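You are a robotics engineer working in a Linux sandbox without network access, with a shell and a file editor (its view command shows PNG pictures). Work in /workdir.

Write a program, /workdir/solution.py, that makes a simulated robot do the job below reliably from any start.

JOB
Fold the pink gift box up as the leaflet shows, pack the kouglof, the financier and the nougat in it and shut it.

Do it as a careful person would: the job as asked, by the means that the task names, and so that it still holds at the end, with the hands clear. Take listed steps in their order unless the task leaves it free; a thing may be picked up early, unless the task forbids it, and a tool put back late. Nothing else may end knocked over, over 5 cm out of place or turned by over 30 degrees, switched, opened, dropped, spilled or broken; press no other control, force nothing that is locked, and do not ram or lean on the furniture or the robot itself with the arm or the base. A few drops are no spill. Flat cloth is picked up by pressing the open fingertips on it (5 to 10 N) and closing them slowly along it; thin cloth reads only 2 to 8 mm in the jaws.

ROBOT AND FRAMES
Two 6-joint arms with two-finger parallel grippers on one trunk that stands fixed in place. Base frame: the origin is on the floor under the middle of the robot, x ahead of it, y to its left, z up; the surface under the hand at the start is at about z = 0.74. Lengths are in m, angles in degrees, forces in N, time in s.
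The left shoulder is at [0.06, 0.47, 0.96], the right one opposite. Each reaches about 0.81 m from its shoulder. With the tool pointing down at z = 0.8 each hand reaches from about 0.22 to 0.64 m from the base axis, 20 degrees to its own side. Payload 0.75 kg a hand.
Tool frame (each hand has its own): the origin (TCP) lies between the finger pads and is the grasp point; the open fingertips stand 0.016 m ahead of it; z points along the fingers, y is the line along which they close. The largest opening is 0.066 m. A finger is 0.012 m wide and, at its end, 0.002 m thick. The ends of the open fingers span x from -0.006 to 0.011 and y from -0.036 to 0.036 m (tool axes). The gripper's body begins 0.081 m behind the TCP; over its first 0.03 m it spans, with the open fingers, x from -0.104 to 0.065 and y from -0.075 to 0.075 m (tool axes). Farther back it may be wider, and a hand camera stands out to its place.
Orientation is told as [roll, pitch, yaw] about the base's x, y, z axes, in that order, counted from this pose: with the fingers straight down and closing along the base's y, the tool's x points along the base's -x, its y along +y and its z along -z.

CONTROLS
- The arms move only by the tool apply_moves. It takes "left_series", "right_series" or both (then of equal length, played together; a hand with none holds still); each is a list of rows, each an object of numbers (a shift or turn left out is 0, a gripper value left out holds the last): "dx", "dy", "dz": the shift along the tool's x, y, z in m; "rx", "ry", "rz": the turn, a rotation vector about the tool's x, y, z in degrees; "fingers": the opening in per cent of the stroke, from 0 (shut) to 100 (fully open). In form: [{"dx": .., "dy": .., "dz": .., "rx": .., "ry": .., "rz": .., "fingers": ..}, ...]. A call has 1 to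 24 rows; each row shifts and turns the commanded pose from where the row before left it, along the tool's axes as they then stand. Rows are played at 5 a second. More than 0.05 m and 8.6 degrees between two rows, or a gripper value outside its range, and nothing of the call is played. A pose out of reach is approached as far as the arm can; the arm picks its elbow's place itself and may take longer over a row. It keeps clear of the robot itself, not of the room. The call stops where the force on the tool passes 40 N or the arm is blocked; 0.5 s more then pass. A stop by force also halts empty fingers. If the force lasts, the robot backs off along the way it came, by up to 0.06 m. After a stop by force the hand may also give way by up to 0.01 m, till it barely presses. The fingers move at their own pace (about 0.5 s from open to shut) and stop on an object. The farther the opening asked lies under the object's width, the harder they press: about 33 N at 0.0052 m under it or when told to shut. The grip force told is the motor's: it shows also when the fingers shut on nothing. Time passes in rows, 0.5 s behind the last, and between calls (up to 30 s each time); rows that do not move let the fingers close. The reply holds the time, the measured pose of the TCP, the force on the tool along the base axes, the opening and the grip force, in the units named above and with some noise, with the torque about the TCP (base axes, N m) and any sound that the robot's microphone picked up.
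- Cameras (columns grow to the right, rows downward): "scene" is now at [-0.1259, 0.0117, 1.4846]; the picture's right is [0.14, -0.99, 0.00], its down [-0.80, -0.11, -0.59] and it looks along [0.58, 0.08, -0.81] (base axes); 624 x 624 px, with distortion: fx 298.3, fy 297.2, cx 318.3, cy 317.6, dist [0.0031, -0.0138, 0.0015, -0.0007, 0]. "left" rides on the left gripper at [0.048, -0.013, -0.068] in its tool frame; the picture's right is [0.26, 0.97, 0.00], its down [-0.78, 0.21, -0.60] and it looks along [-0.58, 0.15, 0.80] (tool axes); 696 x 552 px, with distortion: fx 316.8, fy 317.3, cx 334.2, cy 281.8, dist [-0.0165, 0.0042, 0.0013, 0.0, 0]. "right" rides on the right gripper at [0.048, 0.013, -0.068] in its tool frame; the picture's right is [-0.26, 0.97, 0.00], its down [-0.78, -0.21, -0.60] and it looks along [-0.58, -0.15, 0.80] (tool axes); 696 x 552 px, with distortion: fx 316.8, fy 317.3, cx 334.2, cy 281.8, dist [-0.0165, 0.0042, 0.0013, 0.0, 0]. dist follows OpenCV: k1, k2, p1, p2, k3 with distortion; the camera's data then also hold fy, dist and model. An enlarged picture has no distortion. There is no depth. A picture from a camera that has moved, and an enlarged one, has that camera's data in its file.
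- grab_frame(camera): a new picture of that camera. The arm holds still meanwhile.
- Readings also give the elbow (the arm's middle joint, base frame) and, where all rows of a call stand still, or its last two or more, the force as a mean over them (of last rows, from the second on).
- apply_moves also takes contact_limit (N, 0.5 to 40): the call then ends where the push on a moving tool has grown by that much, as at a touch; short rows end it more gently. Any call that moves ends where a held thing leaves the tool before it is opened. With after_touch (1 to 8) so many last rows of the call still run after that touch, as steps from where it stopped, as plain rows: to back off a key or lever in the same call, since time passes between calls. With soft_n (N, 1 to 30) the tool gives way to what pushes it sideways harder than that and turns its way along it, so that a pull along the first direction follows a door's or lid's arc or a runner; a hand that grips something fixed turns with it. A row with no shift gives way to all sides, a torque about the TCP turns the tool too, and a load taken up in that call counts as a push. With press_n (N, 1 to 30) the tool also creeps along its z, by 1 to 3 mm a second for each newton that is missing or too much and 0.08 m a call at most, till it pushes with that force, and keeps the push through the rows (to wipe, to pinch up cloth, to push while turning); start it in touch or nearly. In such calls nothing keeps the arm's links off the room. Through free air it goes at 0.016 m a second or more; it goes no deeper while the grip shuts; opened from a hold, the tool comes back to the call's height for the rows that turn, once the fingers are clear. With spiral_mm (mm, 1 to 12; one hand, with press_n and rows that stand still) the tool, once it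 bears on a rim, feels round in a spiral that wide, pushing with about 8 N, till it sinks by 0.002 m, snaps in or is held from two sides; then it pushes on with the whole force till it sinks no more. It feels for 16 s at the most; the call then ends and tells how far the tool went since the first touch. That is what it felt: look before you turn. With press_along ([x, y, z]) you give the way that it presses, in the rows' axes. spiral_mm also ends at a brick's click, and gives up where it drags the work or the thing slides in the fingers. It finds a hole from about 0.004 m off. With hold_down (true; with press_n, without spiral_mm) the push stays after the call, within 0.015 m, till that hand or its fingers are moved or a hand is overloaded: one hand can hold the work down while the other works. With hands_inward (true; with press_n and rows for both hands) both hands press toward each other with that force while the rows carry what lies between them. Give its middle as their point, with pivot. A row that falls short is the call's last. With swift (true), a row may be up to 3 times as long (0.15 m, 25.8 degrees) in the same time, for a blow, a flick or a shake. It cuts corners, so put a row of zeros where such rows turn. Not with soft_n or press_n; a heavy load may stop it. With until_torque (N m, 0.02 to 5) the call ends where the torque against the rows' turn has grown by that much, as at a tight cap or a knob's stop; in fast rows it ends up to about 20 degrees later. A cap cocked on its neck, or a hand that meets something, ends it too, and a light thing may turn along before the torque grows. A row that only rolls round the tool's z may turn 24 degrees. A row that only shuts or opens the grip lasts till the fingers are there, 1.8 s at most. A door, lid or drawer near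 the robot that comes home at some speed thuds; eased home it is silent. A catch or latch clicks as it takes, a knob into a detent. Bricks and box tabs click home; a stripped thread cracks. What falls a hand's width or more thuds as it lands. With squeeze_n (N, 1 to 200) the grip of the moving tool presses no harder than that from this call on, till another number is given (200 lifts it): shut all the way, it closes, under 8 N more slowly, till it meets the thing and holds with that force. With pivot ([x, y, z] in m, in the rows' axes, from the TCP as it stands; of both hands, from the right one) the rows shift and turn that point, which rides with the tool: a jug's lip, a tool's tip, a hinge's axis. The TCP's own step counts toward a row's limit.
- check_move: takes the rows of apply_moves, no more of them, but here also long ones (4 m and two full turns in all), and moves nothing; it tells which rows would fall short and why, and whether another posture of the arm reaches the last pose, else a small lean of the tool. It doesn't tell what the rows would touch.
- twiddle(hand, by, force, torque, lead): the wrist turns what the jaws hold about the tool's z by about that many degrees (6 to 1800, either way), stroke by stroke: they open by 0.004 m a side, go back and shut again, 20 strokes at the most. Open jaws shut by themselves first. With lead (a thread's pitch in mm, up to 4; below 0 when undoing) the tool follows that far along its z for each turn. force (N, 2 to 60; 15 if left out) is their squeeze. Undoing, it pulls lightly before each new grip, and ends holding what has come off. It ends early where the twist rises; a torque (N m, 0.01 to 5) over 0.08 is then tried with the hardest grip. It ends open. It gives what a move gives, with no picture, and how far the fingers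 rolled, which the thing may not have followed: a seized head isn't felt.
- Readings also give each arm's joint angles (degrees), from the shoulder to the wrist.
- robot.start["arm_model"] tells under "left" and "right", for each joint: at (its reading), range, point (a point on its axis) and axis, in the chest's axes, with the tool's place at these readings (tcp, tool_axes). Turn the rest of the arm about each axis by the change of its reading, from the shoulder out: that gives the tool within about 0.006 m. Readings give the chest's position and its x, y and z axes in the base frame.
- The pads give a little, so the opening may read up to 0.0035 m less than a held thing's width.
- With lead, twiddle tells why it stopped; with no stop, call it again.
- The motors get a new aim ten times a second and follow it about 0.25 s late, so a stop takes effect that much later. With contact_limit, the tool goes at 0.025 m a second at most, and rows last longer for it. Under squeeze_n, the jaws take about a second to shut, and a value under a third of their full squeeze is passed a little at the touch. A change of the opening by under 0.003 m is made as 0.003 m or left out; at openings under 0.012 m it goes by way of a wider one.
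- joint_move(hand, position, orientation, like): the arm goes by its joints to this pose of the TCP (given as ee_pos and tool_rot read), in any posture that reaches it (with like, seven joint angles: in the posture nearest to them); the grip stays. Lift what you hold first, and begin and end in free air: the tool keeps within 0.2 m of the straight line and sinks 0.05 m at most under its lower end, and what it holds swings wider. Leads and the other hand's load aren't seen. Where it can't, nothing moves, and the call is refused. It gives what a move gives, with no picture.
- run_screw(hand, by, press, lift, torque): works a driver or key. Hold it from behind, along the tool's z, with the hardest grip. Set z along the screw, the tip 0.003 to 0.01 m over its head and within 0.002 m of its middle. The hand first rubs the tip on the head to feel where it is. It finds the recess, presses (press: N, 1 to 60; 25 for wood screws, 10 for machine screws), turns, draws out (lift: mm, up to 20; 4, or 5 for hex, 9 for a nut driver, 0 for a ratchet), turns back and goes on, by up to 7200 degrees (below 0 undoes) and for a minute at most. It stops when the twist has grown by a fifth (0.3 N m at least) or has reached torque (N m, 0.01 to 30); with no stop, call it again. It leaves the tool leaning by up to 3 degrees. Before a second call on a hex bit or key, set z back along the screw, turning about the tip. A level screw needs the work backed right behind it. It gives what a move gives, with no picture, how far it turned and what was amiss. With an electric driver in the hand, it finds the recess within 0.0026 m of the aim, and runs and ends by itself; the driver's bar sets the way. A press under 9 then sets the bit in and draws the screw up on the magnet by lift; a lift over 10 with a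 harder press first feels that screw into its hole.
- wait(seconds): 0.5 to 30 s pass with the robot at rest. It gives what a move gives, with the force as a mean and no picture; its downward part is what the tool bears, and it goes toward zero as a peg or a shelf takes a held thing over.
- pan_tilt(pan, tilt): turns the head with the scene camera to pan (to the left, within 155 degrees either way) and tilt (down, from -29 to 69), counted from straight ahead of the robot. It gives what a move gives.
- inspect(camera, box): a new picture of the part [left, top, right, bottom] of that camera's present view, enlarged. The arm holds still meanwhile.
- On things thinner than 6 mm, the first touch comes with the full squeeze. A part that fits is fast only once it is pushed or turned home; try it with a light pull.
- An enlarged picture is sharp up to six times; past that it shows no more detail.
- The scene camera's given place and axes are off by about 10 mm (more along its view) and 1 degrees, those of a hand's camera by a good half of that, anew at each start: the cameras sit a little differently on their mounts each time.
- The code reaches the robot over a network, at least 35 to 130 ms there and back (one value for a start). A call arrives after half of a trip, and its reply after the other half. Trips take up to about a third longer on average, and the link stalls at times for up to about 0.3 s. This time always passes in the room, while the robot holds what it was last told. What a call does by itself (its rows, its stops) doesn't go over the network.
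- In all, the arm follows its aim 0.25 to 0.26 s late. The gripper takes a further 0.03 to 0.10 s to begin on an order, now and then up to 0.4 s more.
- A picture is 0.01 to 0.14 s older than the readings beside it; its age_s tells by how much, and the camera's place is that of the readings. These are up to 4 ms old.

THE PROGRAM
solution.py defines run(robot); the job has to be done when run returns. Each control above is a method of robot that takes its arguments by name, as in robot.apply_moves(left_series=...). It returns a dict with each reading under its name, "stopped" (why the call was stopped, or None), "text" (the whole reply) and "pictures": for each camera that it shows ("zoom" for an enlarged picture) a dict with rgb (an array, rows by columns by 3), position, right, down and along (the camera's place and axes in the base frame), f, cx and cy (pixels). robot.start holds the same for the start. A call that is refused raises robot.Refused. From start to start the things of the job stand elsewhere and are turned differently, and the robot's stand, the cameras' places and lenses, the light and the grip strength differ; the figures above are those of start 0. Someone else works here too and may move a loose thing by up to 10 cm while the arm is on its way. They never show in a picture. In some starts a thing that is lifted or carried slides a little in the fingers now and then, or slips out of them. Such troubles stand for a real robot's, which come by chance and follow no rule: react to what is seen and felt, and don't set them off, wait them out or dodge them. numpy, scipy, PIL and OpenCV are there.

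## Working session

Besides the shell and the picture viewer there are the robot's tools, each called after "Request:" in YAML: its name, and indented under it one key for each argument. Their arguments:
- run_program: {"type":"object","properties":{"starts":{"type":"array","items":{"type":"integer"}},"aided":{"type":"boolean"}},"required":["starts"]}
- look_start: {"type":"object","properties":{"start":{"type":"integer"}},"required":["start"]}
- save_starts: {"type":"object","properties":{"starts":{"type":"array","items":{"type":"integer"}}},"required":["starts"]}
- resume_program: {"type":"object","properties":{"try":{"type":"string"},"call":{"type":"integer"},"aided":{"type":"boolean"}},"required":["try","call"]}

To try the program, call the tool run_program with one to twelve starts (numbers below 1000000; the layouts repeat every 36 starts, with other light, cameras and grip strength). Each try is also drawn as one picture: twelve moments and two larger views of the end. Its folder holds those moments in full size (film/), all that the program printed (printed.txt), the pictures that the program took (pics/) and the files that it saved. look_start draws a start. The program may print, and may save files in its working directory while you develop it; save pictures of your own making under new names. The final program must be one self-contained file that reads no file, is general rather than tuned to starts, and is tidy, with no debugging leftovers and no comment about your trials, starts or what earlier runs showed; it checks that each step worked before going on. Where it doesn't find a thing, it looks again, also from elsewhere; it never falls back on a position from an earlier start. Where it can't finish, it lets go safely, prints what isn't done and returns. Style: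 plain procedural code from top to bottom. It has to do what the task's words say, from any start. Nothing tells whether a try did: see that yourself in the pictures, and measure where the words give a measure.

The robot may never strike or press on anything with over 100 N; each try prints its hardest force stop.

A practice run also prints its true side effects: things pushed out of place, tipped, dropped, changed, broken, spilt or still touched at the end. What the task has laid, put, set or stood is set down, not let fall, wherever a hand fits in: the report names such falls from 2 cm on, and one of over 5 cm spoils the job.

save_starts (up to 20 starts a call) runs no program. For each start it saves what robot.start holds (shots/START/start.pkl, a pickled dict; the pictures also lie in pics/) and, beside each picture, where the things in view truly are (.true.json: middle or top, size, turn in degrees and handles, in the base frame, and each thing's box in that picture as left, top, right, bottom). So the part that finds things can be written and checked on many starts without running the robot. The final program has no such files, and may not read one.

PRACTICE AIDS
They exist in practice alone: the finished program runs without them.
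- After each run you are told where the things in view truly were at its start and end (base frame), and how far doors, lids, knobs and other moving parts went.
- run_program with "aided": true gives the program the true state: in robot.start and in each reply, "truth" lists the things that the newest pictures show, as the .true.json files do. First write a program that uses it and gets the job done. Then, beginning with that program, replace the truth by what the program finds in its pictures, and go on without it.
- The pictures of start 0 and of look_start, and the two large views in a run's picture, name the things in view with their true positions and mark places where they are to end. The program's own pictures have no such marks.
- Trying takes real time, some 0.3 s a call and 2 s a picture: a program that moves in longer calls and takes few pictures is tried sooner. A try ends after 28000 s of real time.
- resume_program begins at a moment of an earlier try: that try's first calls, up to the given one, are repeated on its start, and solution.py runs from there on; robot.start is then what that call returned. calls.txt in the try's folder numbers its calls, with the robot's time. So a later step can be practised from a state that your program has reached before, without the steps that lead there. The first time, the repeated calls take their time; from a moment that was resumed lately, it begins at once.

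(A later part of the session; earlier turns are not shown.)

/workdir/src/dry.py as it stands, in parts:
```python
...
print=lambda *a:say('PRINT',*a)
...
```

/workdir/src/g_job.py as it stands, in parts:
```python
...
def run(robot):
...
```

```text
truly, parts that move: pink gift box back wall turns from 90 (shut) to 0 (open) degrees: -0 at the start, -0 to 153.4 on the way, 91.2 at the end; pink gift box lid turns from 90 (shut) to 0 (open) degrees: -0 at the start, -46.3 to 91.5 on the way, 91.5 at the end; pink gift box left back ear turns from 90 (shut) to 0 (open) degrees: 0 at the start, -53.6 to 146 on the way, 89.5 at the end; pink gift box left lid wing turns from 90 (shut) to 0 (open) degrees: 0 at the start, -3.5 to 165.1 on the way, 96.4 at the end; pink gift box left outer wall turns from 90 (shut) to 0 (open) degrees: -0 at the start, -0.1 to 90.5 on the way, 89.5 at the end; pink gift box tuck flap turns from 90 (shut) to 0 (open) degrees: -0 at the start, -10.3 to 116.6 on the way, 88.1 at the end; pink gift box left wall top turns from 90 (shut) to 0 (open) degrees: -0 at the start, -0.4 to 97.9 on the way, 91.6 at the end; pink gift box right back ear turns from 90 (shut) to 0 (open) degrees: 0 at the start, -53.6 to 145.8 on the way, 89.4 at the end
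#754 While packing the cakes: the kouglof has slipped out of the fingers.
#934 END 1861.7 real 2594

start 63: the program ran to its end; ended at 1677 s after 857 calls; force stops 0; side effects: none; picture: runs/132_start63/film.png
truly, at the start (base frame, m): pink gift box middle [0.339, 0.189, 0.741], turned -84.0 degrees; kouglof middle [0.433, -0.209, 0.755], turned -30.0 degrees; pink gift box inside top [0.343, 0.19, 0.743], turned -84.0 degrees; financier middle [0.473, -0.14, 0.753], turned -30.0 degrees; nougat middle [0.513, -0.07, 0.754], turned -30.0 degrees; pink gift box back wall middle [0.419, 0.199, 0.741], turned to -0.0 degrees (shut 90.0, open 0.0); pink gift box front wall middle [0.259, 0.18, 0.741], turned to 0.0 degrees (shut 90.0, open 0.0); pink gift box lid middle [0.498, 0.207, 0.741], turned to -0.0 degrees (shut 90.0, open 0.0); pink gift box right back ear middle [0.432, 0.072, 0.741], turned to 0.0 degrees (shut 90.0, open 0.0); pink gift box right outer wall middle [0.355, 0.053, 0.741], turned to -0.0 degrees (shut 90.0, open 0.0); pink gift box left back ear middle [0.403, 0.325, 0.741], turned to 0.0 degrees (shut 90.0, open 0.0); pink gift box left outer wall middle [0.324, 0.326, 0.741], turned to -0.0 degrees (shut 90.0, open 0.0); pink gift box right lid wing middle [0.511, 0.09, 0.741], turned to 0.0 degrees (shut 90.0, open 0.0); pink gift box right wall top middle [0.358, 0.021, 0.741], turned to -0.0 degrees (shut 90.0, open 0.0); pink gift box right front ear middle [0.275, 0.054, 0.741], turned to -0.0 degrees (shut 90.0, open 0.0); pink gift box left lid wing middle [0.485, 0.325, 0.741], turned to 0.0 degrees (shut 90.0, open 0.0)
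truly, at the end (base frame, m): pink gift box middle [0.328, 0.104, 0.741], turned -90.0 degrees; pink gift box left wall top middle [0.327, 0.209, 0.8], turned to 88.7 degrees (shut 90.0, open 0.0); twine spool middle [0.415, -0.34, 0.757], turned 180.0 degrees; pink gift box left front ear middle [0.298, 0.209, 0.769], turned to 89.4 degrees (shut 90.0, open 0.0); pink gift box left outer wall middle [0.327, 0.212, 0.771], turned to 89.5 degrees (shut 90.0, open 0.0); pink gift box left inner wall middle [0.327, 0.205, 0.771], turned to 90.6 degrees (shut 90.0, open 0.0); pink gift box left lid wing middle [0.328, 0.198, 0.776], turned to 97.2 degrees (shut 90.0, open 0.0); twine spool middle [0.535, -0.34, 0.757], turned 180.0 degrees; pink gift box lid middle [0.328, 0.104, 0.797], turned to 91.3 degrees (shut 90.0, open 0.0); slate platter middle [0.485, 0.62, 0.743], turned -90.0 degrees; pink gift box front wall middle [0.276, 0.103, 0.77], turned to 89.1 degrees (shut 90.0, open 0.0); pink gift box tuck flap middle [0.279, 0.103, 0.769], turned to 88.2 degrees (shut 90.0, open 0.0); pink gift box back wall middle [0.379, 0.104, 0.771], turned to 91.3 degrees (shut 90.0, open 0.0); gold cake dish middle [0.473, -0.14, 0.744], turned -30.0 degrees
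truly, parts that move: pink gift box back wall turns from 90 (shut) to 0 (open) degrees: -0 at the start, -0 to 152.3 on the way, 91.3 at the end; pink gift box front wall turns from 90 (shut) to 0 (open) degrees: 0 at the start, 0 to 148.7 on the way, 89.1 at the end; pink gift box lid turns from 90 (shut) to 0 (open) degrees: -0 at the start, -46.2 to 91.4 on the way, 91.3 at the end; pink gift box right back ear turns from 90 (shut) to 0 (open) degrees: 0 at the start, -49.4 to 142.5 on the way, 89.5 at the end; pink gift box right outer wall turns from 90 (shut) to 0 (open) degrees: -0 at the start, -0.1 to 90.5 on the way, 89.6 at the end; pink gift box left back ear turns from 90 (shut) to 0 (open) degrees: 0 at the start, -49.4 to 147.8 on the way, 89.5 at the end; pink gift box left outer wall turns from 90 (shut) to 0 (open) degrees: -0 at the start, -0.1 to 90.5 on the way, 89.5 at the end; pink gift box right lid wing turns from 90 (shut) to 0 (open) degrees: 0 at the start, -4.3 to 166.6 on the way, 98.5 at the end
#857 END 1677.2 real 2439

start 65: the program ran to its end; ended at 2380 s after 1217 calls; force stops 1, the hardest at 40 N; side effects: none; picture: runs/132_start65/film.png
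truly, at the start (base frame, m): pink gift box middle [0.286, 0.088, 0.741], turned -88.0 degrees; kouglof middle [0.42, -0.115, 0.755], turned 180.0 degrees; pink gift box inside top [0.29, 0.088, 0.743], turned -88.0 degrees; financier middle [0.419, -0.195, 0.753], turned 180.0 degrees; nougat middle [0.418, -0.275, 0.754], turned 180.0 degrees; gold cake dish middle [0.419, -0.195, 0.744], turned 180.0 degrees; pink gift box right inner wall middle [0.294, -0.113, 0.741], turned to 0.0 degrees (shut 90.0, open 0.0); pink gift box right wall top middle [0.293, -0.082, 0.741], turned to -0.0 degrees (shut 90.0, open 0.0); pink gift box right back ear middle [0.37, -0.036, 0.741], turned to 0.0 degrees (shut 90.0, open 0.0); pink gift box right outer wall middle [0.292, -0.05, 0.741], turned to -0.0 degrees (shut 90.0, open 0.0); pink gift box front wall middle [0.206, 0.085, 0.741], turned to 0.0 degrees (shut 90.0, open 0.0); pink gift box back wall middle [0.367, 0.091, 0.741], turned to -0.0 degrees (shut 90.0, open 0.0); pink gift box right lid wing middle [0.45, -0.024, 0.741], turned to 0.0 degrees (shut 90.0, open 0.0); pink gift box left outer wall middle [0.281, 0.225, 0.741], turned to -0.0 degrees (shut 90.0, open 0.0); pink gift box left front ear middle [0.202, 0.212, 0.741], turned to -0.0 degrees (shut 90.0, open 0.0); twine spool middle [0.315, -0.44, 0.757], turned 180.0 degrees
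truly, at the end (base frame, m): pink gift box middle [0.323, 0.114, 0.741], turned -85.0 degrees; twine spool middle [0.315, -0.44, 0.757], turned 180.0 degrees; slate platter middle [0.385, 0.52, 0.743], turned -90.0 degrees; twine spool middle [0.435, -0.44, 0.757], turned 180.0 degrees; pink gift box left wall top middle [0.313, 0.218, 0.799], turned to 94.8 degrees (shut 90.0, open 0.0); pink gift box left outer wall middle [0.313, 0.222, 0.771], turned to 89.5 degrees (shut 90.0, open 0.0); pink gift box left front ear middle [0.284, 0.215, 0.769], turned to 89.4 degrees (shut 90.0, open 0.0); pink gift box left inner wall middle [0.314, 0.214, 0.771], turned to 84.5 degrees (shut 90.0, open 0.0); pink gift box left lid wing middle [0.315, 0.208, 0.776], turned to 96.8 degrees (shut 90.0, open 0.0); pink gift box lid middle [0.324, 0.114, 0.797], turned to 91.4 degrees (shut 90.0, open 0.0); gold cake dish middle [0.419, -0.195, 0.744], turned 180.0 degrees; pink gift box front wall middle [0.272, 0.109, 0.77], turned to 89.1 degrees (shut 90.0, open 0.0); pink gift box tuck flap middle [0.275, 0.109, 0.769], turned to 88.2 degrees (shut 90.0, open 0.0); pink gift box back wall middle [0.374, 0.118, 0.771], turned to 91.3 degrees (shut 90.0, open 0.0)
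truly, parts that move: pink gift box right inner wall turns from 90 (shut) to 0 (open) degrees: 0 at the start, 0 to 109.2 on the way, 92.8 at the end; pink gift box right wall top turns from 90 (shut) to 0 (open) degrees: -0 at the start, -0.6 to 88.4 on the way, 86.4 at the end; pink gift box right back ear turns from 90 (shut) to 0 (open) degrees: 0 at the start, -29.6 to 141.3 on the way, 89.5 at the end; pink gift box right outer wall turns from 90 (shut) to 0 (open) degrees: -0 at the start, -0.1 to 90.5 on the way, 89.5 at the end; pink gift box front wall turns from 90 (shut) to 0 (open) degrees: 0 at the start, 0 to 146.5 on the way, 89.1 at the end; pink gift box back wall turns from 90 (shut) to 0 (open) degrees: -0 at the start, -0 to 147.4 on the way, 91.3 at the end; pink gift box right lid wing turns from 90 (shut) to 0 (open) degrees: 0 at the start, -1.6 to 166.1 on the way, 98.7 at the end; pink gift box left outer wall turns from 90 (shut) to 0 (open) degrees: -0 at the start, -0.1 to 90.4 on the way, 89.5 at the end
#850 While locking the left wall: the left arm does not reach [328. 244. 775.].
#885 While locking the left wall: a move was stopped: stopped in row 5 (left hand): the force on the tool passed its limit at 40 N (the readings are from after the stop); the commanded pose is now the measured one.
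#894 The folding is taken up anew: locking the left wall did not work.
#1217 END 2380.3 real 3279

start 47: the program ran to its end; ended at 1666 s after 800 calls; force stops 0; side effects: none; picture: runs/132_start47/film.png
truly, at the start (base frame, m): pink gift box middle [0.318, 0.246, 0.741], turned -98.0 degrees; kouglof middle [0.568, -0.216, 0.755], turned 14.0 degrees; pink gift box inside top [0.322, 0.245, 0.743], turned -98.0 degrees; financier middle [0.548, -0.138, 0.753], turned 14.0 degrees; nougat middle [0.528, -0.061, 0.754], turned 14.0 degrees; pink gift box back wall middle [0.398, 0.234, 0.741], turned to -0.0 degrees (shut 90.0, open 0.0); pink gift box lid middle [0.476, 0.222, 0.741], turned to -0.0 degrees (shut 90.0, open 0.0); pink gift box left lid wing middle [0.493, 0.339, 0.741], turned to 0.0 degrees (shut 90.0, open 0.0); pink gift box left back ear middle [0.415, 0.36, 0.741], turned to 0.0 degrees (shut 90.0, open 0.0); pink gift box tuck flap middle [0.55, 0.212, 0.741], turned to -0.0 degrees (shut 90.0, open 0.0); gold cake dish middle [0.548, -0.138, 0.744], turned 14.0 degrees; pink gift box left outer wall middle [0.338, 0.382, 0.741], turned to -0.0 degrees (shut 90.0, open 0.0); pink gift box right lid wing middle [0.459, 0.106, 0.741], turned to 0.0 degrees (shut 90.0, open 0.0); pink gift box right back ear middle [0.378, 0.108, 0.741], turned to 0.0 degrees (shut 90.0, open 0.0); twine spool middle [0.415, -0.34, 0.757], turned 180.0 degrees; pink gift box left wall top middle [0.343, 0.414, 0.741], turned to -0.0 degrees (shut 90.0, open 0.0)
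truly, at the end (base frame, m): pink gift box middle [0.323, 0.111, 0.741], turned -87.0 degrees; pink gift box left wall top middle [0.318, 0.216, 0.8], turned to 88.8 degrees (shut 90.0, open 0.0); twine spool middle [0.415, -0.34, 0.757], turned 180.0 degrees; pink gift box left outer wall middle [0.318, 0.219, 0.771], turned to 89.5 degrees (shut 90.0, open 0.0); pink gift box left front ear middle [0.289, 0.215, 0.769], turned to 89.4 degrees (shut 90.0, open 0.0); pink gift box left inner wall middle [0.318, 0.212, 0.771], turned to 90.5 degrees (shut 90.0, open 0.0); pink gift box left lid wing middle [0.319, 0.205, 0.776], turned to 98.2 degrees (shut 90.0, open 0.0); twine spool middle [0.535, -0.34, 0.757], turned 180.0 degrees; pink gift box lid middle [0.323, 0.111, 0.797], turned to 91.3 degrees (shut 90.0, open 0.0); slate platter middle [0.485, 0.62, 0.743], turned -90.0 degrees; pink gift box front wall middle [0.271, 0.109, 0.77], turned to 89.1 degrees (shut 90.0, open 0.0); pink gift box tuck flap middle [0.274, 0.109, 0.769], turned to 88.2 degrees (shut 90.0, open 0.0); pink gift box back wall middle [0.374, 0.113, 0.771], turned to 91.3 degrees (shut 90.0, open 0.0)
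truly, parts that move: pink gift box back wall turns from 90 (shut) to 0 (open) degrees: -0 at the start, -0 to 151 on the way, 91.3 at the end; pink gift box lid turns from 90 (shut) to 0 (open) degrees: -0 at the start, -44.5 to 91.4 on the way, 91.3 at the end; pink gift box left lid wing turns from 90 (shut) to 0 (open) degrees: 0 at the start, 0 to 164.9 on the way, 98.2 at the end; pink gift box left back ear turns from 90 (shut) to 0 (open) degrees: 0 at the start, -44.7 to 147 on the way, 89.5 at the end; pink gift box tuck flap turns from 90 (shut) to 0 (open) degrees: -0 at the start, -0 to 116.3 on the way, 88.2 at the end; pink gift box left outer wall turns from 90 (shut) to 0 (open) degrees: -0 at the start, -0.1 to 90.5 on the way, 89.5 at the end; pink gift box right lid wing turns from 90 (shut) to 0 (open) degrees: 0 at the start, -4.3 to 167.1 on the way, 99.5 at the end; pink gift box right back ear turns from 90 (shut) to 0 (open) degrees: 0 at the start, -44.7 to 145.8 on the way, 89.5 at the end
#800 END 1666.2 real 2463

start 48: the program ran to its end; ended at 5830 s after 2672 calls; force stops 0; side effects: none; picture: runs/132_start48/film.png
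truly, at the start (base frame, m): pink gift box middle [0.285, 0.036, 0.741], turned -77.0 degrees; kouglof middle [0.525, -0.321, 0.755], turned 7.0 degrees; pink gift box inside top [0.289, 0.037, 0.743], turned -77.0 degrees; financier middle [0.515, -0.241, 0.753], turned 7.0 degrees; nougat middle [0.505, -0.162, 0.754], turned 7.0 degrees; pink gift box right inner wall middle [0.331, -0.16, 0.741], turned to 0.0 degrees (shut 90.0, open 0.0); pink gift box right wall top middle [0.324, -0.129, 0.741], turned to -0.0 degrees (shut 90.0, open 0.0); pink gift box back wall middle [0.364, 0.055, 0.741], turned to -0.0 degrees (shut 90.0, open 0.0); gold cake dish middle [0.515, -0.241, 0.744], turned 7.0 degrees; pink gift box front wall middle [0.207, 0.018, 0.741], turned to 0.0 degrees (shut 90.0, open 0.0); twine spool middle [0.365, -0.44, 0.757], turned 180.0 degrees; pink gift box left outer wall middle [0.254, 0.17, 0.741], turned to -0.0 degrees (shut 90.0, open 0.0); pink gift box left back ear middle [0.333, 0.178, 0.741], turned to 0.0 degrees (shut 90.0, open 0.0); pink gift box right outer wall middle [0.317, -0.098, 0.741], turned to -0.0 degrees (shut 90.0, open 0.0); pink gift box left front ear middle [0.179, 0.142, 0.741], turned to -0.0 degrees (shut 90.0, open 0.0); pink gift box left wall top middle [0.246, 0.202, 0.741], turned to -0.0 degrees (shut 90.0, open 0.0)
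truly, at the end (base frame, m): pink gift box middle [0.37, 0.115, 0.741], turned -92.0 degrees; kouglof middle [0.525, -0.321, 0.755], turned 7.0 degrees; pink gift box inside top [0.374, 0.115, 0.743], turned -92.0 degrees; financier middle [0.515, -0.241, 0.753], turned 7.0 degrees; nougat middle [0.505, -0.162, 0.754], turned 7.0 degrees; twine spool middle [0.365, -0.44, 0.757], turned 180.0 degrees; pink gift box left inner wall middle [0.376, 0.314, 0.751], turned to 20.1 degrees (shut 90.0, open 0.0); pink gift box left front ear middle [0.311, 0.244, 0.767], turned to -9.1 degrees (shut 90.0, open 0.0); pink gift box left wall top middle [0.375, 0.284, 0.742], turned to -0.1 degrees (shut 90.0, open 0.0); slate platter middle [0.435, 0.52, 0.743], turned -90.0 degrees; pink gift box left lid wing middle [0.468, 0.23, 0.838], turned to 0.0 degrees (shut 90.0, open 0.0); twine spool middle [0.485, -0.44, 0.757], turned 180.0 degrees; pink gift box left outer wall middle [0.374, 0.252, 0.742], turned to 0.0 degrees (shut 90.0, open 0.0); pink gift box left back ear middle [0.409, 0.221, 0.774], turned to 84.6 degrees (shut 90.0, open 0.0); pink gift box front wall middle [0.31, 0.116, 0.769], turned to 73.2 degrees (shut 90.0, open 0.0); gold cake dish middle [0.515, -0.241, 0.744], turned 7.0 degrees
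truly, parts that move: pink gift box right inner wall turns from 90 (shut) to 0 (open) degrees: 0 at the start, 0 to 154.8 on the way, 75.8 at the end; pink gift box right wall top turns from 90 (shut) to 0 (open) degrees: -0 at the start, -1.6 to 18.6 on the way, 4.9 at the end; pink gift box back wall turns from 90 (shut) to 0 (open) degrees: -0 at the start, -0 to 152.8 on the way, 76.6 at the end; pink gift box front wall turns from 90 (shut) to 0 (open) degrees: 0 at the start, 0 to 146.2 on the way, 73.2 at the end; pink gift box left outer wall turns from 90 (shut) to 0 (open) degrees: -0 at the start, -0.1 to 0.4 on the way, 0 at the end; pink gift box left back ear turns from 90 (shut) to 0 (open) degrees: 0 at the start, -51.5 to 143.4 on the way, 84.6 at the end; pink gift box right outer wall turns from 90 (shut) to 0 (open) degrees: -0 at the start, -0.1 to 69.3 on the way, 9.7 at the end; pink gift box left front ear turns from 90 (shut) to 0 (open) degrees: -0 at the start, -22.9 to 0.2 on the way, -9.1 at the end
#654 While locking the right wall: raising the right side did not work.
#961 While locking the right wall: raising the right side did not work.
#1250 While locking the right wall: raising the right side did not work.
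#1517 While locking the right wall: raising the right side did not work.
#1800 While locking the right wall: raising the right side did not work.
#2080 While locking the right wall: raising the right side did not work.
#2081 The folding is taken up anew: locking the right wall did not work.
#2386 The folding is taken up anew: raising the right side did not work.
#2672 NOT DONE stage 5 raising the right side did not work

start 50: the program did not end by itself; ended at 98 s after 55 calls; force stops 0; side effects: none; picture: runs/132_start50/film.png
truly, at the start (base frame, m): pink gift box middle [0.346, 0.164, 0.741], turned -97.0 degrees; kouglof middle [0.529, -0.226, 0.755], turned -2.0 degrees; pink gift box inside top [0.35, 0.164, 0.743], turned -97.0 degrees; financier middle [0.532, -0.146, 0.753], turned -2.0 degrees; nougat middle [0.534, -0.066, 0.754], turned -2.0 degrees; gold cake dish middle [0.532, -0.146, 0.744], turned -2.0 degrees; twine spool middle [0.365, -0.39, 0.757], turned -180.0 degrees; twine spool middle [0.485, -0.39, 0.757], turned -180.0 degrees; pink gift box right inner wall middle [0.32, -0.035, 0.741], turned to 0.0 degrees (shut 90.0, open 0.0); pink gift box back wall middle [0.426, 0.154, 0.741], turned to -0.0 degrees (shut 90.0, open 0.0); pink gift box left outer wall middle [0.364, 0.301, 0.741], turned to -0.0 degrees (shut 90.0, open 0.0); pink gift box right wall top middle [0.324, -0.004, 0.741], turned to -0.0 degrees (shut 90.0, open 0.0); pink gift box front wall middle [0.267, 0.175, 0.741], turned to 0.0 degrees (shut 90.0, open 0.0); pink gift box left back ear middle [0.441, 0.28, 0.741], turned to 0.0 degrees (shut 90.0, open 0.0); pink gift box right back ear middle [0.408, 0.028, 0.741], turned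 to 0.0 degrees (shut 90.0, open 0.0); pink gift box left front ear middle [0.284, 0.301, 0.741], turned to -0.0 degrees (shut 90.0, open 0.0)
truly, at the end (base frame, m): pink gift box middle [0.346, 0.164, 0.741], turned -97.0 degrees; kouglof middle [0.529, -0.226, 0.755], turned -2.0 degrees; pink gift box inside top [0.35, 0.164, 0.743], turned -97.0 degrees; financier middle [0.532, -0.146, 0.753], turned -2.0 degrees; nougat middle [0.534, -0.066, 0.754], turned -2.0 degrees; twine spool middle [0.365, -0.39, 0.757], turned -180.0 degrees; pink gift box left inner wall middle [0.372, 0.364, 0.741], turned to -0.0 degrees (shut 90.0, open 0.0); pink gift box left front ear middle [0.284, 0.301, 0.741], turned to -0.0 degrees (shut 90.0, open 0.0); pink gift box left wall top middle [0.368, 0.333, 0.741], turned to -0.0 degrees (shut 90.0, open 0.0); pink gift box left outer wall middle [0.364, 0.301, 0.741], turned to -0.0 degrees (shut 90.0, open 0.0); twine spool middle [0.485, -0.39, 0.757], turned -180.0 degrees; slate platter middle [0.435, 0.57, 0.743], turned -90.0 degrees; pink gift box left back ear middle [0.441, 0.28, 0.741], turned to 0.0 degrees (shut 90.0, open 0.0); pink gift box front wall middle [0.267, 0.175, 0.741], turned to 0.0 degrees (shut 90.0, open 0.0); pink gift box left lid wing middle [0.52, 0.261, 0.741], turned to 0.0 degrees (shut 90.0, open 0.0); pink gift box back wall middle [0.426, 0.154, 0.741], turned to -0.0 degrees (shut 90.0, open 0.0)
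truly, parts that move: pink gift box right inner wall turns from 90 (shut) to 0 (open) degrees: 0 at the start, 0 to 0 on the way, 0 at the end; pink gift box back wall turns from 90 (shut) to 0 (open) degrees: -0 at the start, -0 to -0 on the way, -0 at the end; pink gift box left outer wall turns from 90 (shut) to 0 (open) degrees: -0 at the start, -0 to -0 on the way, -0 at the end; pink gift box right wall top turns from 90 (shut) to 0 (open) degrees: -0 at the start, -0 to -0 on the way, -0 at the end; pink gift box front wall turns from 90 (shut) to 0 (open) degrees: 0 at the start, 0 to 0 on the way, 0 at the end; pink gift box left back ear turns from 90 (shut) to 0 (open) degrees: 0 at the start, 0 to 0 on the way, 0 at the end; pink gift box right back ear turns from 90 (shut) to 0 (open) degrees: 0 at the start, 0 to 0 on the way, 0 at the end; pink gift box left front ear turns from 90 (shut) to 0 (open) degrees: -0 at the start, -0 to -0 on the way, -0 at the end

start 43: the simulator could not run this start; take another

start 55: the program ran to its end; ended at 1678 s after 817 calls; force stops 0; side effects: none; picture: runs/132_start55/film.png
truly, at the start (base frame, m): pink gift box middle [0.295, 0.251, 0.741], turned -100.0 degrees; kouglof middle [0.461, -0.163, 0.755], turned 53.0 degrees; pink gift box inside top [0.299, 0.25, 0.743], turned -100.0 degrees; financier middle [0.398, -0.114, 0.753], turned 53.0 degrees; nougat middle [0.334, -0.066, 0.754], turned 53.0 degrees; pink gift box back wall middle [0.374, 0.236, 0.741], turned to -0.0 degrees (shut 90.0, open 0.0); pink gift box lid middle [0.452, 0.222, 0.741], turned to -0.0 degrees (shut 90.0, open 0.0); pink gift box right back ear middle [0.35, 0.111, 0.741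], turned to 0.0 degrees (shut 90.0, open 0.0); pink gift box right lid wing middle [0.431, 0.106, 0.741], turned to 0.0 degrees (shut 90.0, open 0.0); pink gift box tuck flap middle [0.526, 0.208, 0.741], turned to -0.0 degrees (shut 90.0, open 0.0); pink gift box left back ear middle [0.396, 0.362, 0.741], turned to 0.0 degrees (shut 90.0, open 0.0); pink gift box left lid wing middle [0.473, 0.338, 0.741], turned to 0.0 degrees (shut 90.0, open 0.0); pink gift box right outer wall middle [0.27, 0.115, 0.741], turned to -0.0 degrees (shut 90.0, open 0.0); pink gift box front wall middle [0.216, 0.265, 0.741], turned to 0.0 degrees (shut 90.0, open 0.0); pink gift box right wall top middle [0.264, 0.084, 0.741], turned to -0.0 degrees (shut 90.0, open 0.0); pink gift box left outer wall middle [0.32, 0.386, 0.741], turned to -0.0 degrees (shut 90.0, open 0.0)
truly, at the end (base frame, m): pink gift box middle [0.329, 0.149, 0.741], turned -89.0 degrees; pink gift box left wall top middle [0.327, 0.255, 0.799], turned to 93.6 degrees (shut 90.0, open 0.0); twine spool middle [0.315, -0.29, 0.757], turned 180.0 degrees; pink gift box left front ear middle [0.298, 0.254, 0.769], turned to 89.4 degrees (shut 90.0, open 0.0); pink gift box left outer wall middle [0.327, 0.258, 0.771], turned to 89.5 degrees (shut 90.0, open 0.0); pink gift box left inner wall middle [0.327, 0.251, 0.771], turned to 85.7 degrees (shut 90.0, open 0.0); pink gift box left lid wing middle [0.328, 0.244, 0.776], turned to 97.4 degrees (shut 90.0, open 0.0); twine spool middle [0.435, -0.29, 0.757], turned 180.0 degrees; pink gift box lid middle [0.329, 0.149, 0.797], turned to 91.3 degrees (shut 90.0, open 0.0); pink gift box front wall middle [0.277, 0.149, 0.77], turned to 89.1 degrees (shut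 90.0, open 0.0); pink gift box tuck flap middle [0.28, 0.149, 0.769], turned to 88.2 degrees (shut 90.0, open 0.0); slate platter middle [0.385, 0.67, 0.743], turned -90.0 degrees; pink gift box back wall middle [0.38, 0.15, 0.771], turned to 91.3 degrees (shut 90.0, open 0.0); gold cake dish middle [0.398, -0.114, 0.744], turned 53.0 degrees; pink gift box right wall top middle [0.33, 0.044, 0.799], turned to 94.7 degrees (shut 90.0, open 0.0); pink gift box right lid wing middle [0.331, 0.056, 0.776], turned to 98.9 degrees (shut 90.0, open 0.0)
truly, parts that move: pink gift box back wall turns from 90 (shut) to 0 (open) degrees: -0 at the start, -0 to 153 on the way, 91.3 at the end; pink gift box lid turns from 90 (shut) to 0 (open) degrees: -0 at the start, -48 to 91.4 on the way, 91.3 at the end; pink gift box right back ear turns from 90 (shut) to 0 (open) degrees: 0 at the start, -52.3 to 143.9 on the way, 89.5 at the end; pink gift box right lid wing turns from 90 (shut) to 0 (open) degrees: 0 at the start, -8.2 to 166.1 on the way, 98.9 at the end; pink gift box tuck flap turns from 90 (shut) to 0 (open) degrees: -0 at the start, -8 to 115.7 on the way, 88.2 at the end; pink gift box left back ear turns from 90 (shut) to 0 (open) degrees: 0 at the start, -52.3 to 145.7 on the way, 89.5 at the end; pink gift box left lid wing turns from 90 (shut) to 0 (open) degrees: 0 at the start, 0 to 163.9 on the way, 97.4 at the end; pink gift box right outer wall turns from 90 (shut) to 0 (open) degrees: -0 at the start, -0.1 to 90.6 on the way, 89.6 at the end
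#817 END 1678.2 real 2498

start 22: the program ran to its end; ended at 1628 s after 838 calls; force stops 1, the hardest at 40 N; side effects: none; picture: runs/132_start22/film.png
truly, at the start (base frame, m): pink gift box middle [0.271, 0.178, 0.741], turned -92.0 degrees; kouglof middle [0.317, -0.154, 0.755], turned -63.0 degrees; pink gift box inside top [0.275, 0.178, 0.743], turned -92.0 degrees; financier middle [0.389, -0.118, 0.753], turned -63.0 degrees; nougat middle [0.46, -0.081, 0.754], turned -63.0 degrees; gold cake dish middle [0.389, -0.118, 0.744], turned -63.0 degrees; pink gift box right inner wall middle [0.264, -0.023, 0.741], turned to 0.0 degrees (shut 90.0, open 0.0); pink gift box right wall top middle [0.265, 0.008, 0.741], turned to -0.0 degrees (shut 90.0, open 0.0); pink gift box right back ear middle [0.345, 0.048, 0.741], turned to 0.0 degrees (shut 90.0, open 0.0); pink gift box right outer wall middle [0.266, 0.041, 0.741], turned to -0.0 degrees (shut 90.0, open 0.0); pink gift box right lid wing middle [0.426, 0.054, 0.741], turned to 0.0 degrees (shut 90.0, open 0.0); pink gift box right front ear middle [0.187, 0.053, 0.741], turned to -0.0 degrees (shut 90.0, open 0.0); twine spool middle [0.315, -0.34, 0.757], turned -180.0 degrees; pink gift box front wall middle [0.191, 0.181, 0.741], turned to 0.0 degrees (shut 90.0, open 0.0); twine spool middle [0.435, -0.34, 0.757], turned -180.0 degrees; pink gift box back wall middle [0.351, 0.175, 0.741], turned to -0.0 degrees (shut 90.0, open 0.0)
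truly, at the end (base frame, m): pink gift box middle [0.323, 0.105, 0.741], turned -84.0 degrees; twine spool middle [0.315, -0.34, 0.757], turned -180.0 degrees; pink gift box left wall top middle [0.312, 0.21, 0.8], turned to 88.4 degrees (shut 90.0, open 0.0); twine spool middle [0.435, -0.34, 0.757], turned -180.0 degrees; pink gift box left outer wall middle [0.312, 0.213, 0.771], turned to 89.5 degrees (shut 90.0, open 0.0); pink gift box left front ear middle [0.283, 0.206, 0.769], turned to 89.4 degrees (shut 90.0, open 0.0); pink gift box left inner wall middle [0.313, 0.206, 0.772], turned to 90.9 degrees (shut 90.0, open 0.0); pink gift box left lid wing middle [0.314, 0.199, 0.776], turned to 98.2 degrees (shut 90.0, open 0.0); slate platter middle [0.385, 0.62, 0.743], turned -90.0 degrees; pink gift box lid middle [0.323, 0.105, 0.797], turned to 91.4 degrees (shut 90.0, open 0.0); pink gift box front wall middle [0.272, 0.099, 0.77], turned to 89.1 degrees (shut 90.0, open 0.0); pink gift box tuck flap middle [0.275, 0.1, 0.769], turned to 88.2 degrees (shut 90.0, open 0.0); pink gift box back wall middle [0.374, 0.11, 0.771], turned to 91.3 degrees (shut 90.0, open 0.0); gold cake dish middle [0.389, -0.118, 0.744], turned -63.0 degrees
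truly, parts that move: pink gift box right inner wall turns from 90 (shut) to 0 (open) degrees: 0 at the start, 0 to 108.8 on the way, 84.5 at the end; pink gift box right wall top turns from 90 (shut) to 0 (open) degrees: -0 at the start, -0.6 to 99 on the way, 94.7 at the end; pink gift box right back ear turns from 90 (shut) to 0 (open) degrees: 0 at the start, -52.2 to 144.7 on the way, 89.5 at the end; pink gift box right outer wall turns from 90 (shut) to 0 (open) degrees: -0 at the start, -0.1 to 90.5 on the way, 89.6 at the end; pink gift box right lid wing turns from 90 (shut) to 0 (open) degrees: 0 at the start, -6.5 to 165.1 on the way, 98.2 at the end; pink gift box right front ear turns from 90 (shut) to 0 (open) degrees: -0 at the start, -22.8 to 157.7 on the way, 89.4 at the end; pink gift box front wall turns from 90 (shut) to 0 (open) degrees: 0 at the start, 0 to 146.2 on the way, 89.1 at the end; pink gift box back wall turns from 90 (shut) to 0 (open) degrees: -0 at the start, -0 to 152.9 on the way, 91.3 at the end
#144 While lifting the lid: a move was stopped: stopped in row 1 (right hand): the force on the tool passed its limit at 40 N (the readings are from after the stop); the commanded pose is now the measured one.
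#838 END 1627.9 real 2366

start 29: the program ran to its end; ended at 1587 s after 818 calls; force stops 0; side effects: none; picture: runs/132_start29/film.png
truly, at the start (base frame, m): pink gift box middle [0.286, 0.088, 0.741], turned -88.0 degrees; kouglof middle [0.42, -0.115, 0.755], turned 180.0 degrees; pink gift box inside top [0.29, 0.088, 0.743], turned -88.0 degrees; financier middle [0.419, -0.195, 0.753], turned 180.0 degrees; nougat middle [0.418, -0.275, 0.754], turned 180.0 degrees; gold cake dish middle [0.419, -0.195, 0.744], turned 180.0 degrees; pink gift box right inner wall middle [0.294, -0.113, 0.741], turned to 0.0 degrees (shut 90.0, open 0.0); pink gift box right wall top middle [0.293, -0.082, 0.741], turned to -0.0 degrees (shut 90.0, open 0.0); pink gift box right back ear middle [0.37, -0.036, 0.741], turned to 0.0 degrees (shut 90.0, open 0.0); pink gift box right outer wall middle [0.292, -0.05, 0.741], turned to -0.0 degrees (shut 90.0, open 0.0); pink gift box right lid wing middle [0.45, -0.024, 0.741], turned to 0.0 degrees (shut 90.0, open 0.0); pink gift box right front ear middle [0.212, -0.043, 0.741], turned to -0.0 degrees (shut 90.0, open 0.0); pink gift box front wall middle [0.206, 0.085, 0.741], turned to 0.0 degrees (shut 90.0, open 0.0); pink gift box back wall middle [0.367, 0.091, 0.741], turned to -0.0 degrees (shut 90.0, open 0.0); twine spool middle [0.315, -0.44, 0.757], turned 180.0 degrees; twine spool middle [0.435, -0.44, 0.757], turned 180.0 degrees
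truly, at the end (base frame, m): pink gift box middle [0.325, 0.111, 0.741], turned -87.0 degrees; twine spool middle [0.315, -0.44, 0.757], turned 180.0 degrees; slate platter middle [0.385, 0.52, 0.743], turned -90.0 degrees; twine spool middle [0.435, -0.44, 0.757], turned 180.0 degrees; pink gift box left wall top middle [0.32, 0.217, 0.8], turned to 88.2 degrees (shut 90.0, open 0.0); pink gift box left outer wall middle [0.319, 0.22, 0.771], turned to 89.5 degrees (shut 90.0, open 0.0); pink gift box left front ear middle [0.29, 0.215, 0.769], turned to 89.4 degrees (shut 90.0, open 0.0); pink gift box left inner wall middle [0.32, 0.213, 0.772], turned to 91.1 degrees (shut 90.0, open 0.0); pink gift box left lid wing middle [0.321, 0.206, 0.776], turned to 96.9 degrees (shut 90.0, open 0.0); pink gift box lid middle [0.325, 0.111, 0.797], turned to 91.4 degrees (shut 90.0, open 0.0); gold cake dish middle [0.428, -0.194, 0.744], turned 176.0 degrees; pink gift box front wall middle [0.273, 0.109, 0.77], turned to 89.1 degrees (shut 90.0, open 0.0); pink gift box tuck flap middle [0.276, 0.109, 0.769], turned to 88.2 degrees (shut 90.0, open 0.0); pink gift box back wall middle [0.375, 0.114, 0.771], turned to 91.3 degrees (shut 90.0, open 0.0)
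truly, parts that move: pink gift box right inner wall turns from 90 (shut) to 0 (open) degrees: 0 at the start, -0.4 to 108.7 on the way, 92 at the end; pink gift box right wall top turns from 90 (shut) to 0 (open) degrees: -0 at the start, -0.5 to 98 on the way, 87.3 at the end; pink gift box right back ear turns from 90 (shut) to 0 (open) degrees: 0 at the start, -47.1 to 144.5 on the way, 89.5 at the end; pink gift box right outer wall turns from 90 (shut) to 0 (open) degrees: -0 at the start, -0.1 to 90.5 on the way, 89.5 at the end; pink gift box right lid wing turns from 90 (shut) to 0 (open) degrees: 0 at the start, -0.1 to 162.5 on the way, 96.7 at the end; pink gift box right front ear turns from 90 (shut) to 0 (open) degrees: -0 at the start, -26.6 to 151.9 on the way, 89.4 at the end; pink gift box front wall turns from 90 (shut) to 0 (open) degrees: 0 at the start, 0 to 147.5 on the way, 89.1 at the end; pink gift box back wall turns from 90 (shut) to 0 (open) degrees: -0 at the start, -0 to 151.6 on the way, 91.3 at the end
#818 END 1586.9 real 2357
```

```bash
cd /workdir/src; ls ../runs/132_start50; tail -5 ../runs/132_start50/printed.txt; tail -4 ../runs/132_start50/calls.txt; tail -12 ../runs/132_start50/trace.txt; echo; cat t.sh; ./t.sh 132_start48 280 620 170; df -h /workdir | tail -1; free -g
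```

```text
calls.txt
film
film.png
log00.pkl
log01.pkl
mark_c1.txt
mark_c30.txt
mark_s1.txt
mark_s2.txt
pics
printed.txt
solution.py
trace.txt
52 93.5 s pan_tilt
53 93.7 s grab_frame
54 97.5 s joint_move
55 98.4 s joint_move
   1 == 1 get_ready()
   1 MARK s1 call 1 clock 2.4 real 2
   1 calibrate left
  30 calibrate right
  55 == 2 raise_back()
  55 MARK s2 call 55 clock 98.4 real 99

#!/bin/bash
# t.sh RUN from to [width]
grep -v MARK /workdir/runs/$1/trace.txt | awk -v a=$2 -v b=$3 '$1>=a && $1<=b' | sed 's/  */ /g; s/stopped in row \([0-9]*\).*limit at/row \1/; s/(the readings.*//; s/; the commanded.*//' | cut -c1-${4:-150}
 283 peak (403 155 -105) front 38 l[-97 -71 21 e -2 -1 0 F -2 -9 25 g52]
 286 look (408 153 -106) front 18 | q 0.97 
 303 pressed r[135 3 0 e 0 -2 1 F -0 -1 22 g0]
 304 fold_front
 316 peak (410 152 -106) front 146 lfe -23 rfe -23 l[36 5 34 e 1 3 1 F -1 -7 10 g39] r[134 5 -0 e -0 -1 1 F 2 0 26 g0]
 319 look (410 152 -106) front 87 lfe -10 rfe -10 | q 0.97 
 319 == 4 work_at((365, 140, -93))
 319 == 5 raise_strip("right")
 319 carry [365. 140. -93.]
 326 look (409 150 -106) | q 0.97 
 331 grip l[-41 -56 29 e -1 -3 -3 F -0 -2 2 g2]
 346 pressed l[-29 -35 3 e 1 1 -0 F 3 5 24 g0]
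 347 fold_ear right front
 353 peak (370 142 -92) front 78 rfe 149 l[-29 -33 3 e 0 1 -0 F 4 5 22 g0] r[78 -34 24 e -4 -6 -0 F 4 -1 2 g0]
 356 look (370 142 -92) rfe 89 | q 0.93 rfe 80!89
 356 fold_ear right back
 364 peak (370 142 -92) back 78 rbe 140 l[-29 -33 3 e 0 0 -0 F 3 3 22 g0] r[80 32 25 e -1 6 2 F 2 -3 2 g0]
 367 look (370 142 -92) rbe 83 | q 0.94 rfe 79!89 rbe 94!83
 367 raise_side right
 375 peak (370 143 -92) ro 69 rt 11 ri 67 l[-29 -33 3 e 0 0 -0 F 2 2 22 g0] r[87 -2 93 e -3 2 5 F 3 -2 2 g45]
 378 look (369 143 -92) ro 37 rt 1 ri 39 | q 0.94 rfe 79!89
 378 == 6 work_at((330, 110, -81))
 378 == 7 lock_side("right")
 378 carry [330. 110. -81.]
 386 look (367 145 -92) | q 0.94 
 389 look (367 145 -92) | q 0.93 rfe 78!89 rbe 93!83
 391 grip l[-42 -58 30 e -1 -0 -2 F 1 0 4 g2]
 400 look (332 111 -80) front 87 | q 0.94 rfe 78!89
 408 pressed l[-66 -10 3 e -0 -0 1 F 1 -0 22 g0]
 409 look (332 112 -80) | q 0.94 rfe 78!89 rbe 93!83
 409 square_back right
 409 plan r (20,-1) | plat 5 box 3
 415 grip l[-65 -10 3 e -0 -0 1 F 2 -0 23 g0] r[105 30 34 e -0 1 -0 F 3 -3 1 g2]
 418 peak (330 111 -81) back 93 rbe 96 l[-65 -10 3 e -0 -1 1 F 0 -1 23 g0] r[102 18 26 e -0 -3 0 F -2 8 7 g2]
 420 look (329 111 -82) back 89 rbe 83 | q 0.97 rfe 78!89 rbe 93!83
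 431 look (328 112 -82) | q 0.96 rfe 78!89
 437 pressed l[-30 -36 3 e 0 -0 0 F 3 3 26 g0]
 438 look (325 112 -81) front 80 | q 0.93 rfe 78!89 rbe 93!83
 438 fold_ear right front
 438 plan r (-5,50,20,0) | box -12
 447 peak (325 112 -81) rfe 160 ro 16 ri 84 l[-30 -34 3 e -0 -0 0 F 3 2 24 g0] r[74 -37 22 e -8 -10 -2 F 4 -2 1 g0]
 450 look (325 112 -81) back 84 rfe 96 ri 78 | q 0.93 rbe 93!83 rt 18!1 ri 64!78
 450 fold_ear right front
 450 plan r (25,0,20,270) | box -3
 456 peak (325 113 -81) front 75 rfe 157 l[-30 -34 3 e -1 -1 -0 F 3 2 24 g0] r[77 -35 24 e -4 -7 -0 F 4 -1 1 g0]
 459 look (325 113 -81) rfe 96 | q 0.95 rbe 93!83 rt 17!1 ri 64!77
 459 fold_ear right back
 459 plan r (-5,0,46,90) | box -15
 467 peak (325 113 -81) back 79 rbe 141 ro 19 rt 5 ri 141 l[-30 -33 3 e -1 -1 -0 F 3 3 25 g0] r[80 31 25 e -1 4 2 F 2 -2 2 g0]
 470 look (325 113 -81) rbe 84 ro 7 rt -0 ri 79 | q 0.94 rt 15!-0 ri 62!79
 470 raise_side right
 478 peak (325 113 -81) ro 19 ri 88 l[-30 -34 3 e -1 -1 -0 F 3 1 25 g0] r[86 -10 89 e -4 -3 0 F 2 -2 2 g45]
 481 look (325 113 -81) ro 10 ri 74 | q 0.91 
 488 look (323 115 -81) | q 0.93 
 489 plan l (180,8,0) | plat 4
 497 pressed l[-29 -35 3 e 1 1 0 F 3 3 28 g0]
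 498 fold_ear right front
 505 peak (322 116 -81) rfe 161 l[-29 -35 3 e 1 0 0 F 3 2 25 g0] r[76 -37 25 e -5 -7 -1 F 3 -0 1 g0]
 508 look (322 116 -81) rfe 96 | q 0.92 
 508 fold_ear right back
 508 plan r (-5,0,40,270) | box -14
 517 peak (322 116 -81) rbe 121 ro 0 rt 9 ri 155 l[-29 -34 3 e 0 0 0 F 3 1 25 g0] r[95 29 5 e 14 0 -21 F 2 -4 2 g0]
 520 look (322 116 -81) rbe 84 ro 4 rt -2 ri 69 | q 0.96 
 520 raise_side right
 528 peak (322 116 -81) ro 18 rt 2 ri 93 l[-29 -34 3 e 0 -0 0 F 2 2 25 g0] r[85 -10 91 e -5 -3 3 F 1 -2 2 g44]
 531 look (322 116 -81) ro 10 ri 80 | q 0.92 ri 75!80
 538 look (319 119 -81) | q 0.93 
 538 carry [340. 80. -81.]
 539 look (319 119 -81) | q 0.94 
 544 grip l[-42 -61 31 e -2 -0 -1 F -2 0 3 g2]
 559 pressed l[-30 -34 3 e 1 2 1 F 4 3 24 g0]
 560 fold_ear right front
 560 plan r (25,0,20,90) | box -0
 568 peak (337 78 -80) rfe 162 l[-30 -33 3 e 0 1 1 F 4 2 23 g0] r[76 -33 23 e -5 -6 -0 F 2 -2 2 g0]
 571 look (337 78 -80) rfe 97 | q 0.94 
 571 fold_ear right back
 571 plan r (-10,0,52,90) | box -13
 579 peak (337 79 -80) rbe 140 ro 18 rt 5 ri 144 l[-30 -32 3 e -0 1 1 F 3 2 24 g0] r[82 34 27 e 0 4 -0 F 2 -1 1 g0]
 582 look (337 79 -80) rbe 84 ro 6 rt -1 ri 82 | q 0.92 
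 582 raise_side right
 591 peak (336 79 -80) ro 18 ri 93 l[-30 -33 3 e -1 1 1 F 2 2 25 g0] r[84 -10 89 e -6 -4 0 F 1 -1 1 g44]
 594 look (336 79 -80) ro 10 ri 80 | q 0.93 
 601 look (334 81 -80) | q 0.92 
 612 pressed l[-30 -35 3 e 1 1 1 F 5 2 24 g0]
 613 fold_ear right front
 613 plan r (25,0,20,90) | box 4
 620 peak (334 82 -80) front 72 rfe 162 l[-30 -35 3 e 0 1 1 F 3 2 27 g0] r[77 -36 26 e -4 -6 -1 F 2 -1 1 g0]
/dev/vda        252G   15G   67G  18% /
               total        used        free      shared  buff/cache   available
Mem:               3           0           3           0           0           3
Swap:              0           0           0
```

```bash
cd /workdir/src; cat cy_station.py; OMP_NUM_THREADS=1 python3 - <<'E'
import subprocess,resource
print(subprocess.run(['python3','dry.py','[14]'],capture_output=True,text=True).stdout[:200]); print('peak MB',resource.getrusage(resource.RUSAGE_CHILDREN).ru_maxrss/1024)
E
cat ../runs/132_start50/printed.txt | head; ls ../runs/132_start43 2>&1 | head -3
```

```text
# ---------------------------------------------------------------- room for the box

def place(box=None):
    return vec(*[(box or state.box)[name] for name in ("x", "y", "yaw")])


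def spread_of(change):
    """How far a change of place moves the box's ends."""
    return np.hypot(*change[:2]) + 2.5 * abs(change[2])


def laid_out(places, points):
    """Where points of the box frame lie for each place of the box; all points are complex numbers."""
    places = np.asarray(places)
    return points * np.exp(1j * np.radians(places[:, 2:])) + places @ [[1], [1j], [0]]


def overreach(places, point, reach):
    """For each place, by how much a point of the box lies beyond `reach` from the right shoulder."""
    return np.maximum(abs(laid_out(places, point)[:, 0] - shoulder("right") @ (1, 1j, 0)) - reach, 0)


def clearances(places):
    """For each place, how far the low parts of the box would be from the other things."""
    points = border({**state.box, "x": 0, "y": 0, "yaw": 0}, 2000 * Z)[0][::2]
    moved = laid_out(places, points[points[:, 2] < TABLE + 28] @ (1, 1j, 0))
    things = np.r_[state.fixtures, state.dish]
    ground = cKDTree(things[things[:, 2] < TABLE + 10, :2])
    return np.minimum(ground.query(np.dstack([moved.real, moved.imag]), distance_upper_bound=30)[0].min(1), 30)


def station(wish, weights, brink=65, reach=np.inf):
    """The place (x, y, yaw) nearest to the wished one at which the box lies clear of the other things.

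    Its middle keeps `brink` behind where the blank first lay, since the table may end there, and its
    right back corner keeps within `reach` of the right shoulder.  Places where a step has failed are avoided.
    """
    changes = np.array(list(itertools.product(range(-50, 61, 10), range(-80, 221, 10), range(-15, 16, 5))))
    places = wish + changes
    costs = (np.linalg.norm(changes * weights, axis=1) + 30 * np.maximum(16 - clearances(places), 0)
             + 5 * np.maximum(min(wish[0], state.front_edge + brink) - places[:, 0], 0)
             + 6 * overreach(places, 135 + 90j, reach))
    for failed in state.bad_places:
        costs += 150 * (spread_of((places - failed).T) < 45)
    return places[np.argmin(costs)]


def route(goal):
    """Places along a short way from the box's present place to `goal` that passes the other things.

    The box's right end stays where the right hand can follow it.
    """
    start, routes = place(), []
    least = min(14, clearances([start])[0])
    for dx, dy, share in itertools.product((0, -25, 25, -50, 50), (0, -25, 25, -50, 50, 90), (0.5, 0.1, 0.9)):
        via = start + (goal - start) * (0.5, 0.5, share) + (dx, dy, 0)
        middle = np.clip(round(12 * spread_of(via - start) / (spread_of(via - start) + spread_of(goal - via) + 1)), 1, 11)
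        way = np.r_[np.linspace(start, via, middle + 1), np.linspace(via, goal, 13 - middle)[1:]]
        room = clearances(way)
        cost = (np.hypot(dx, dy) + 20 * abs(share - 0.5)
                + np.sum(15 * np.maximum(least - room, 0) + 1.5 * np.maximum(25 - room, 0))
                + 2 * np.sum(overreach(way, 150, 670)) + np.sum(np.maximum(315 - laid_out(way, 150).real, 0)))
        routes.append((cost, len(routes), way))
    return min(routes)[2]


def carried(waypoint, way, newtons=0, follow=1):
    """The waypoints of a hand that moves with the box along a way, pressing it on the table with some force.

    The hand makes the share `follow` of the box's turn.
    """
    start, track = place(), [waypoint]
    for stop in way:
        point = vec(*stop[:2], 0) + turn(Z, stop[2] - start[2]) @ (waypoint.pose[0] - (*start[:2], 0))
        onward = point - track[-1].pose[0]
        track.append(key(point, turn(Z, follow * (stop[2] - start[2])) @ waypoint.pose[1], waypoint.opening,
                         newtons * (0.48 * onward / (np.linalg.norm(onward) + 1e-3) - Z)))
    return track[1:]
14 ; s[310,205,-62] ; c[,380,160,-107] ; c[365,140,-93] ; c[330,110,-81] ; c[330,110,-97] ; c[315,50,-42] ; c[335,110,-85] ; (17s)

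peak MB 187.015625
log00.pkl
mark_c1.txt
mark_c29.txt
```

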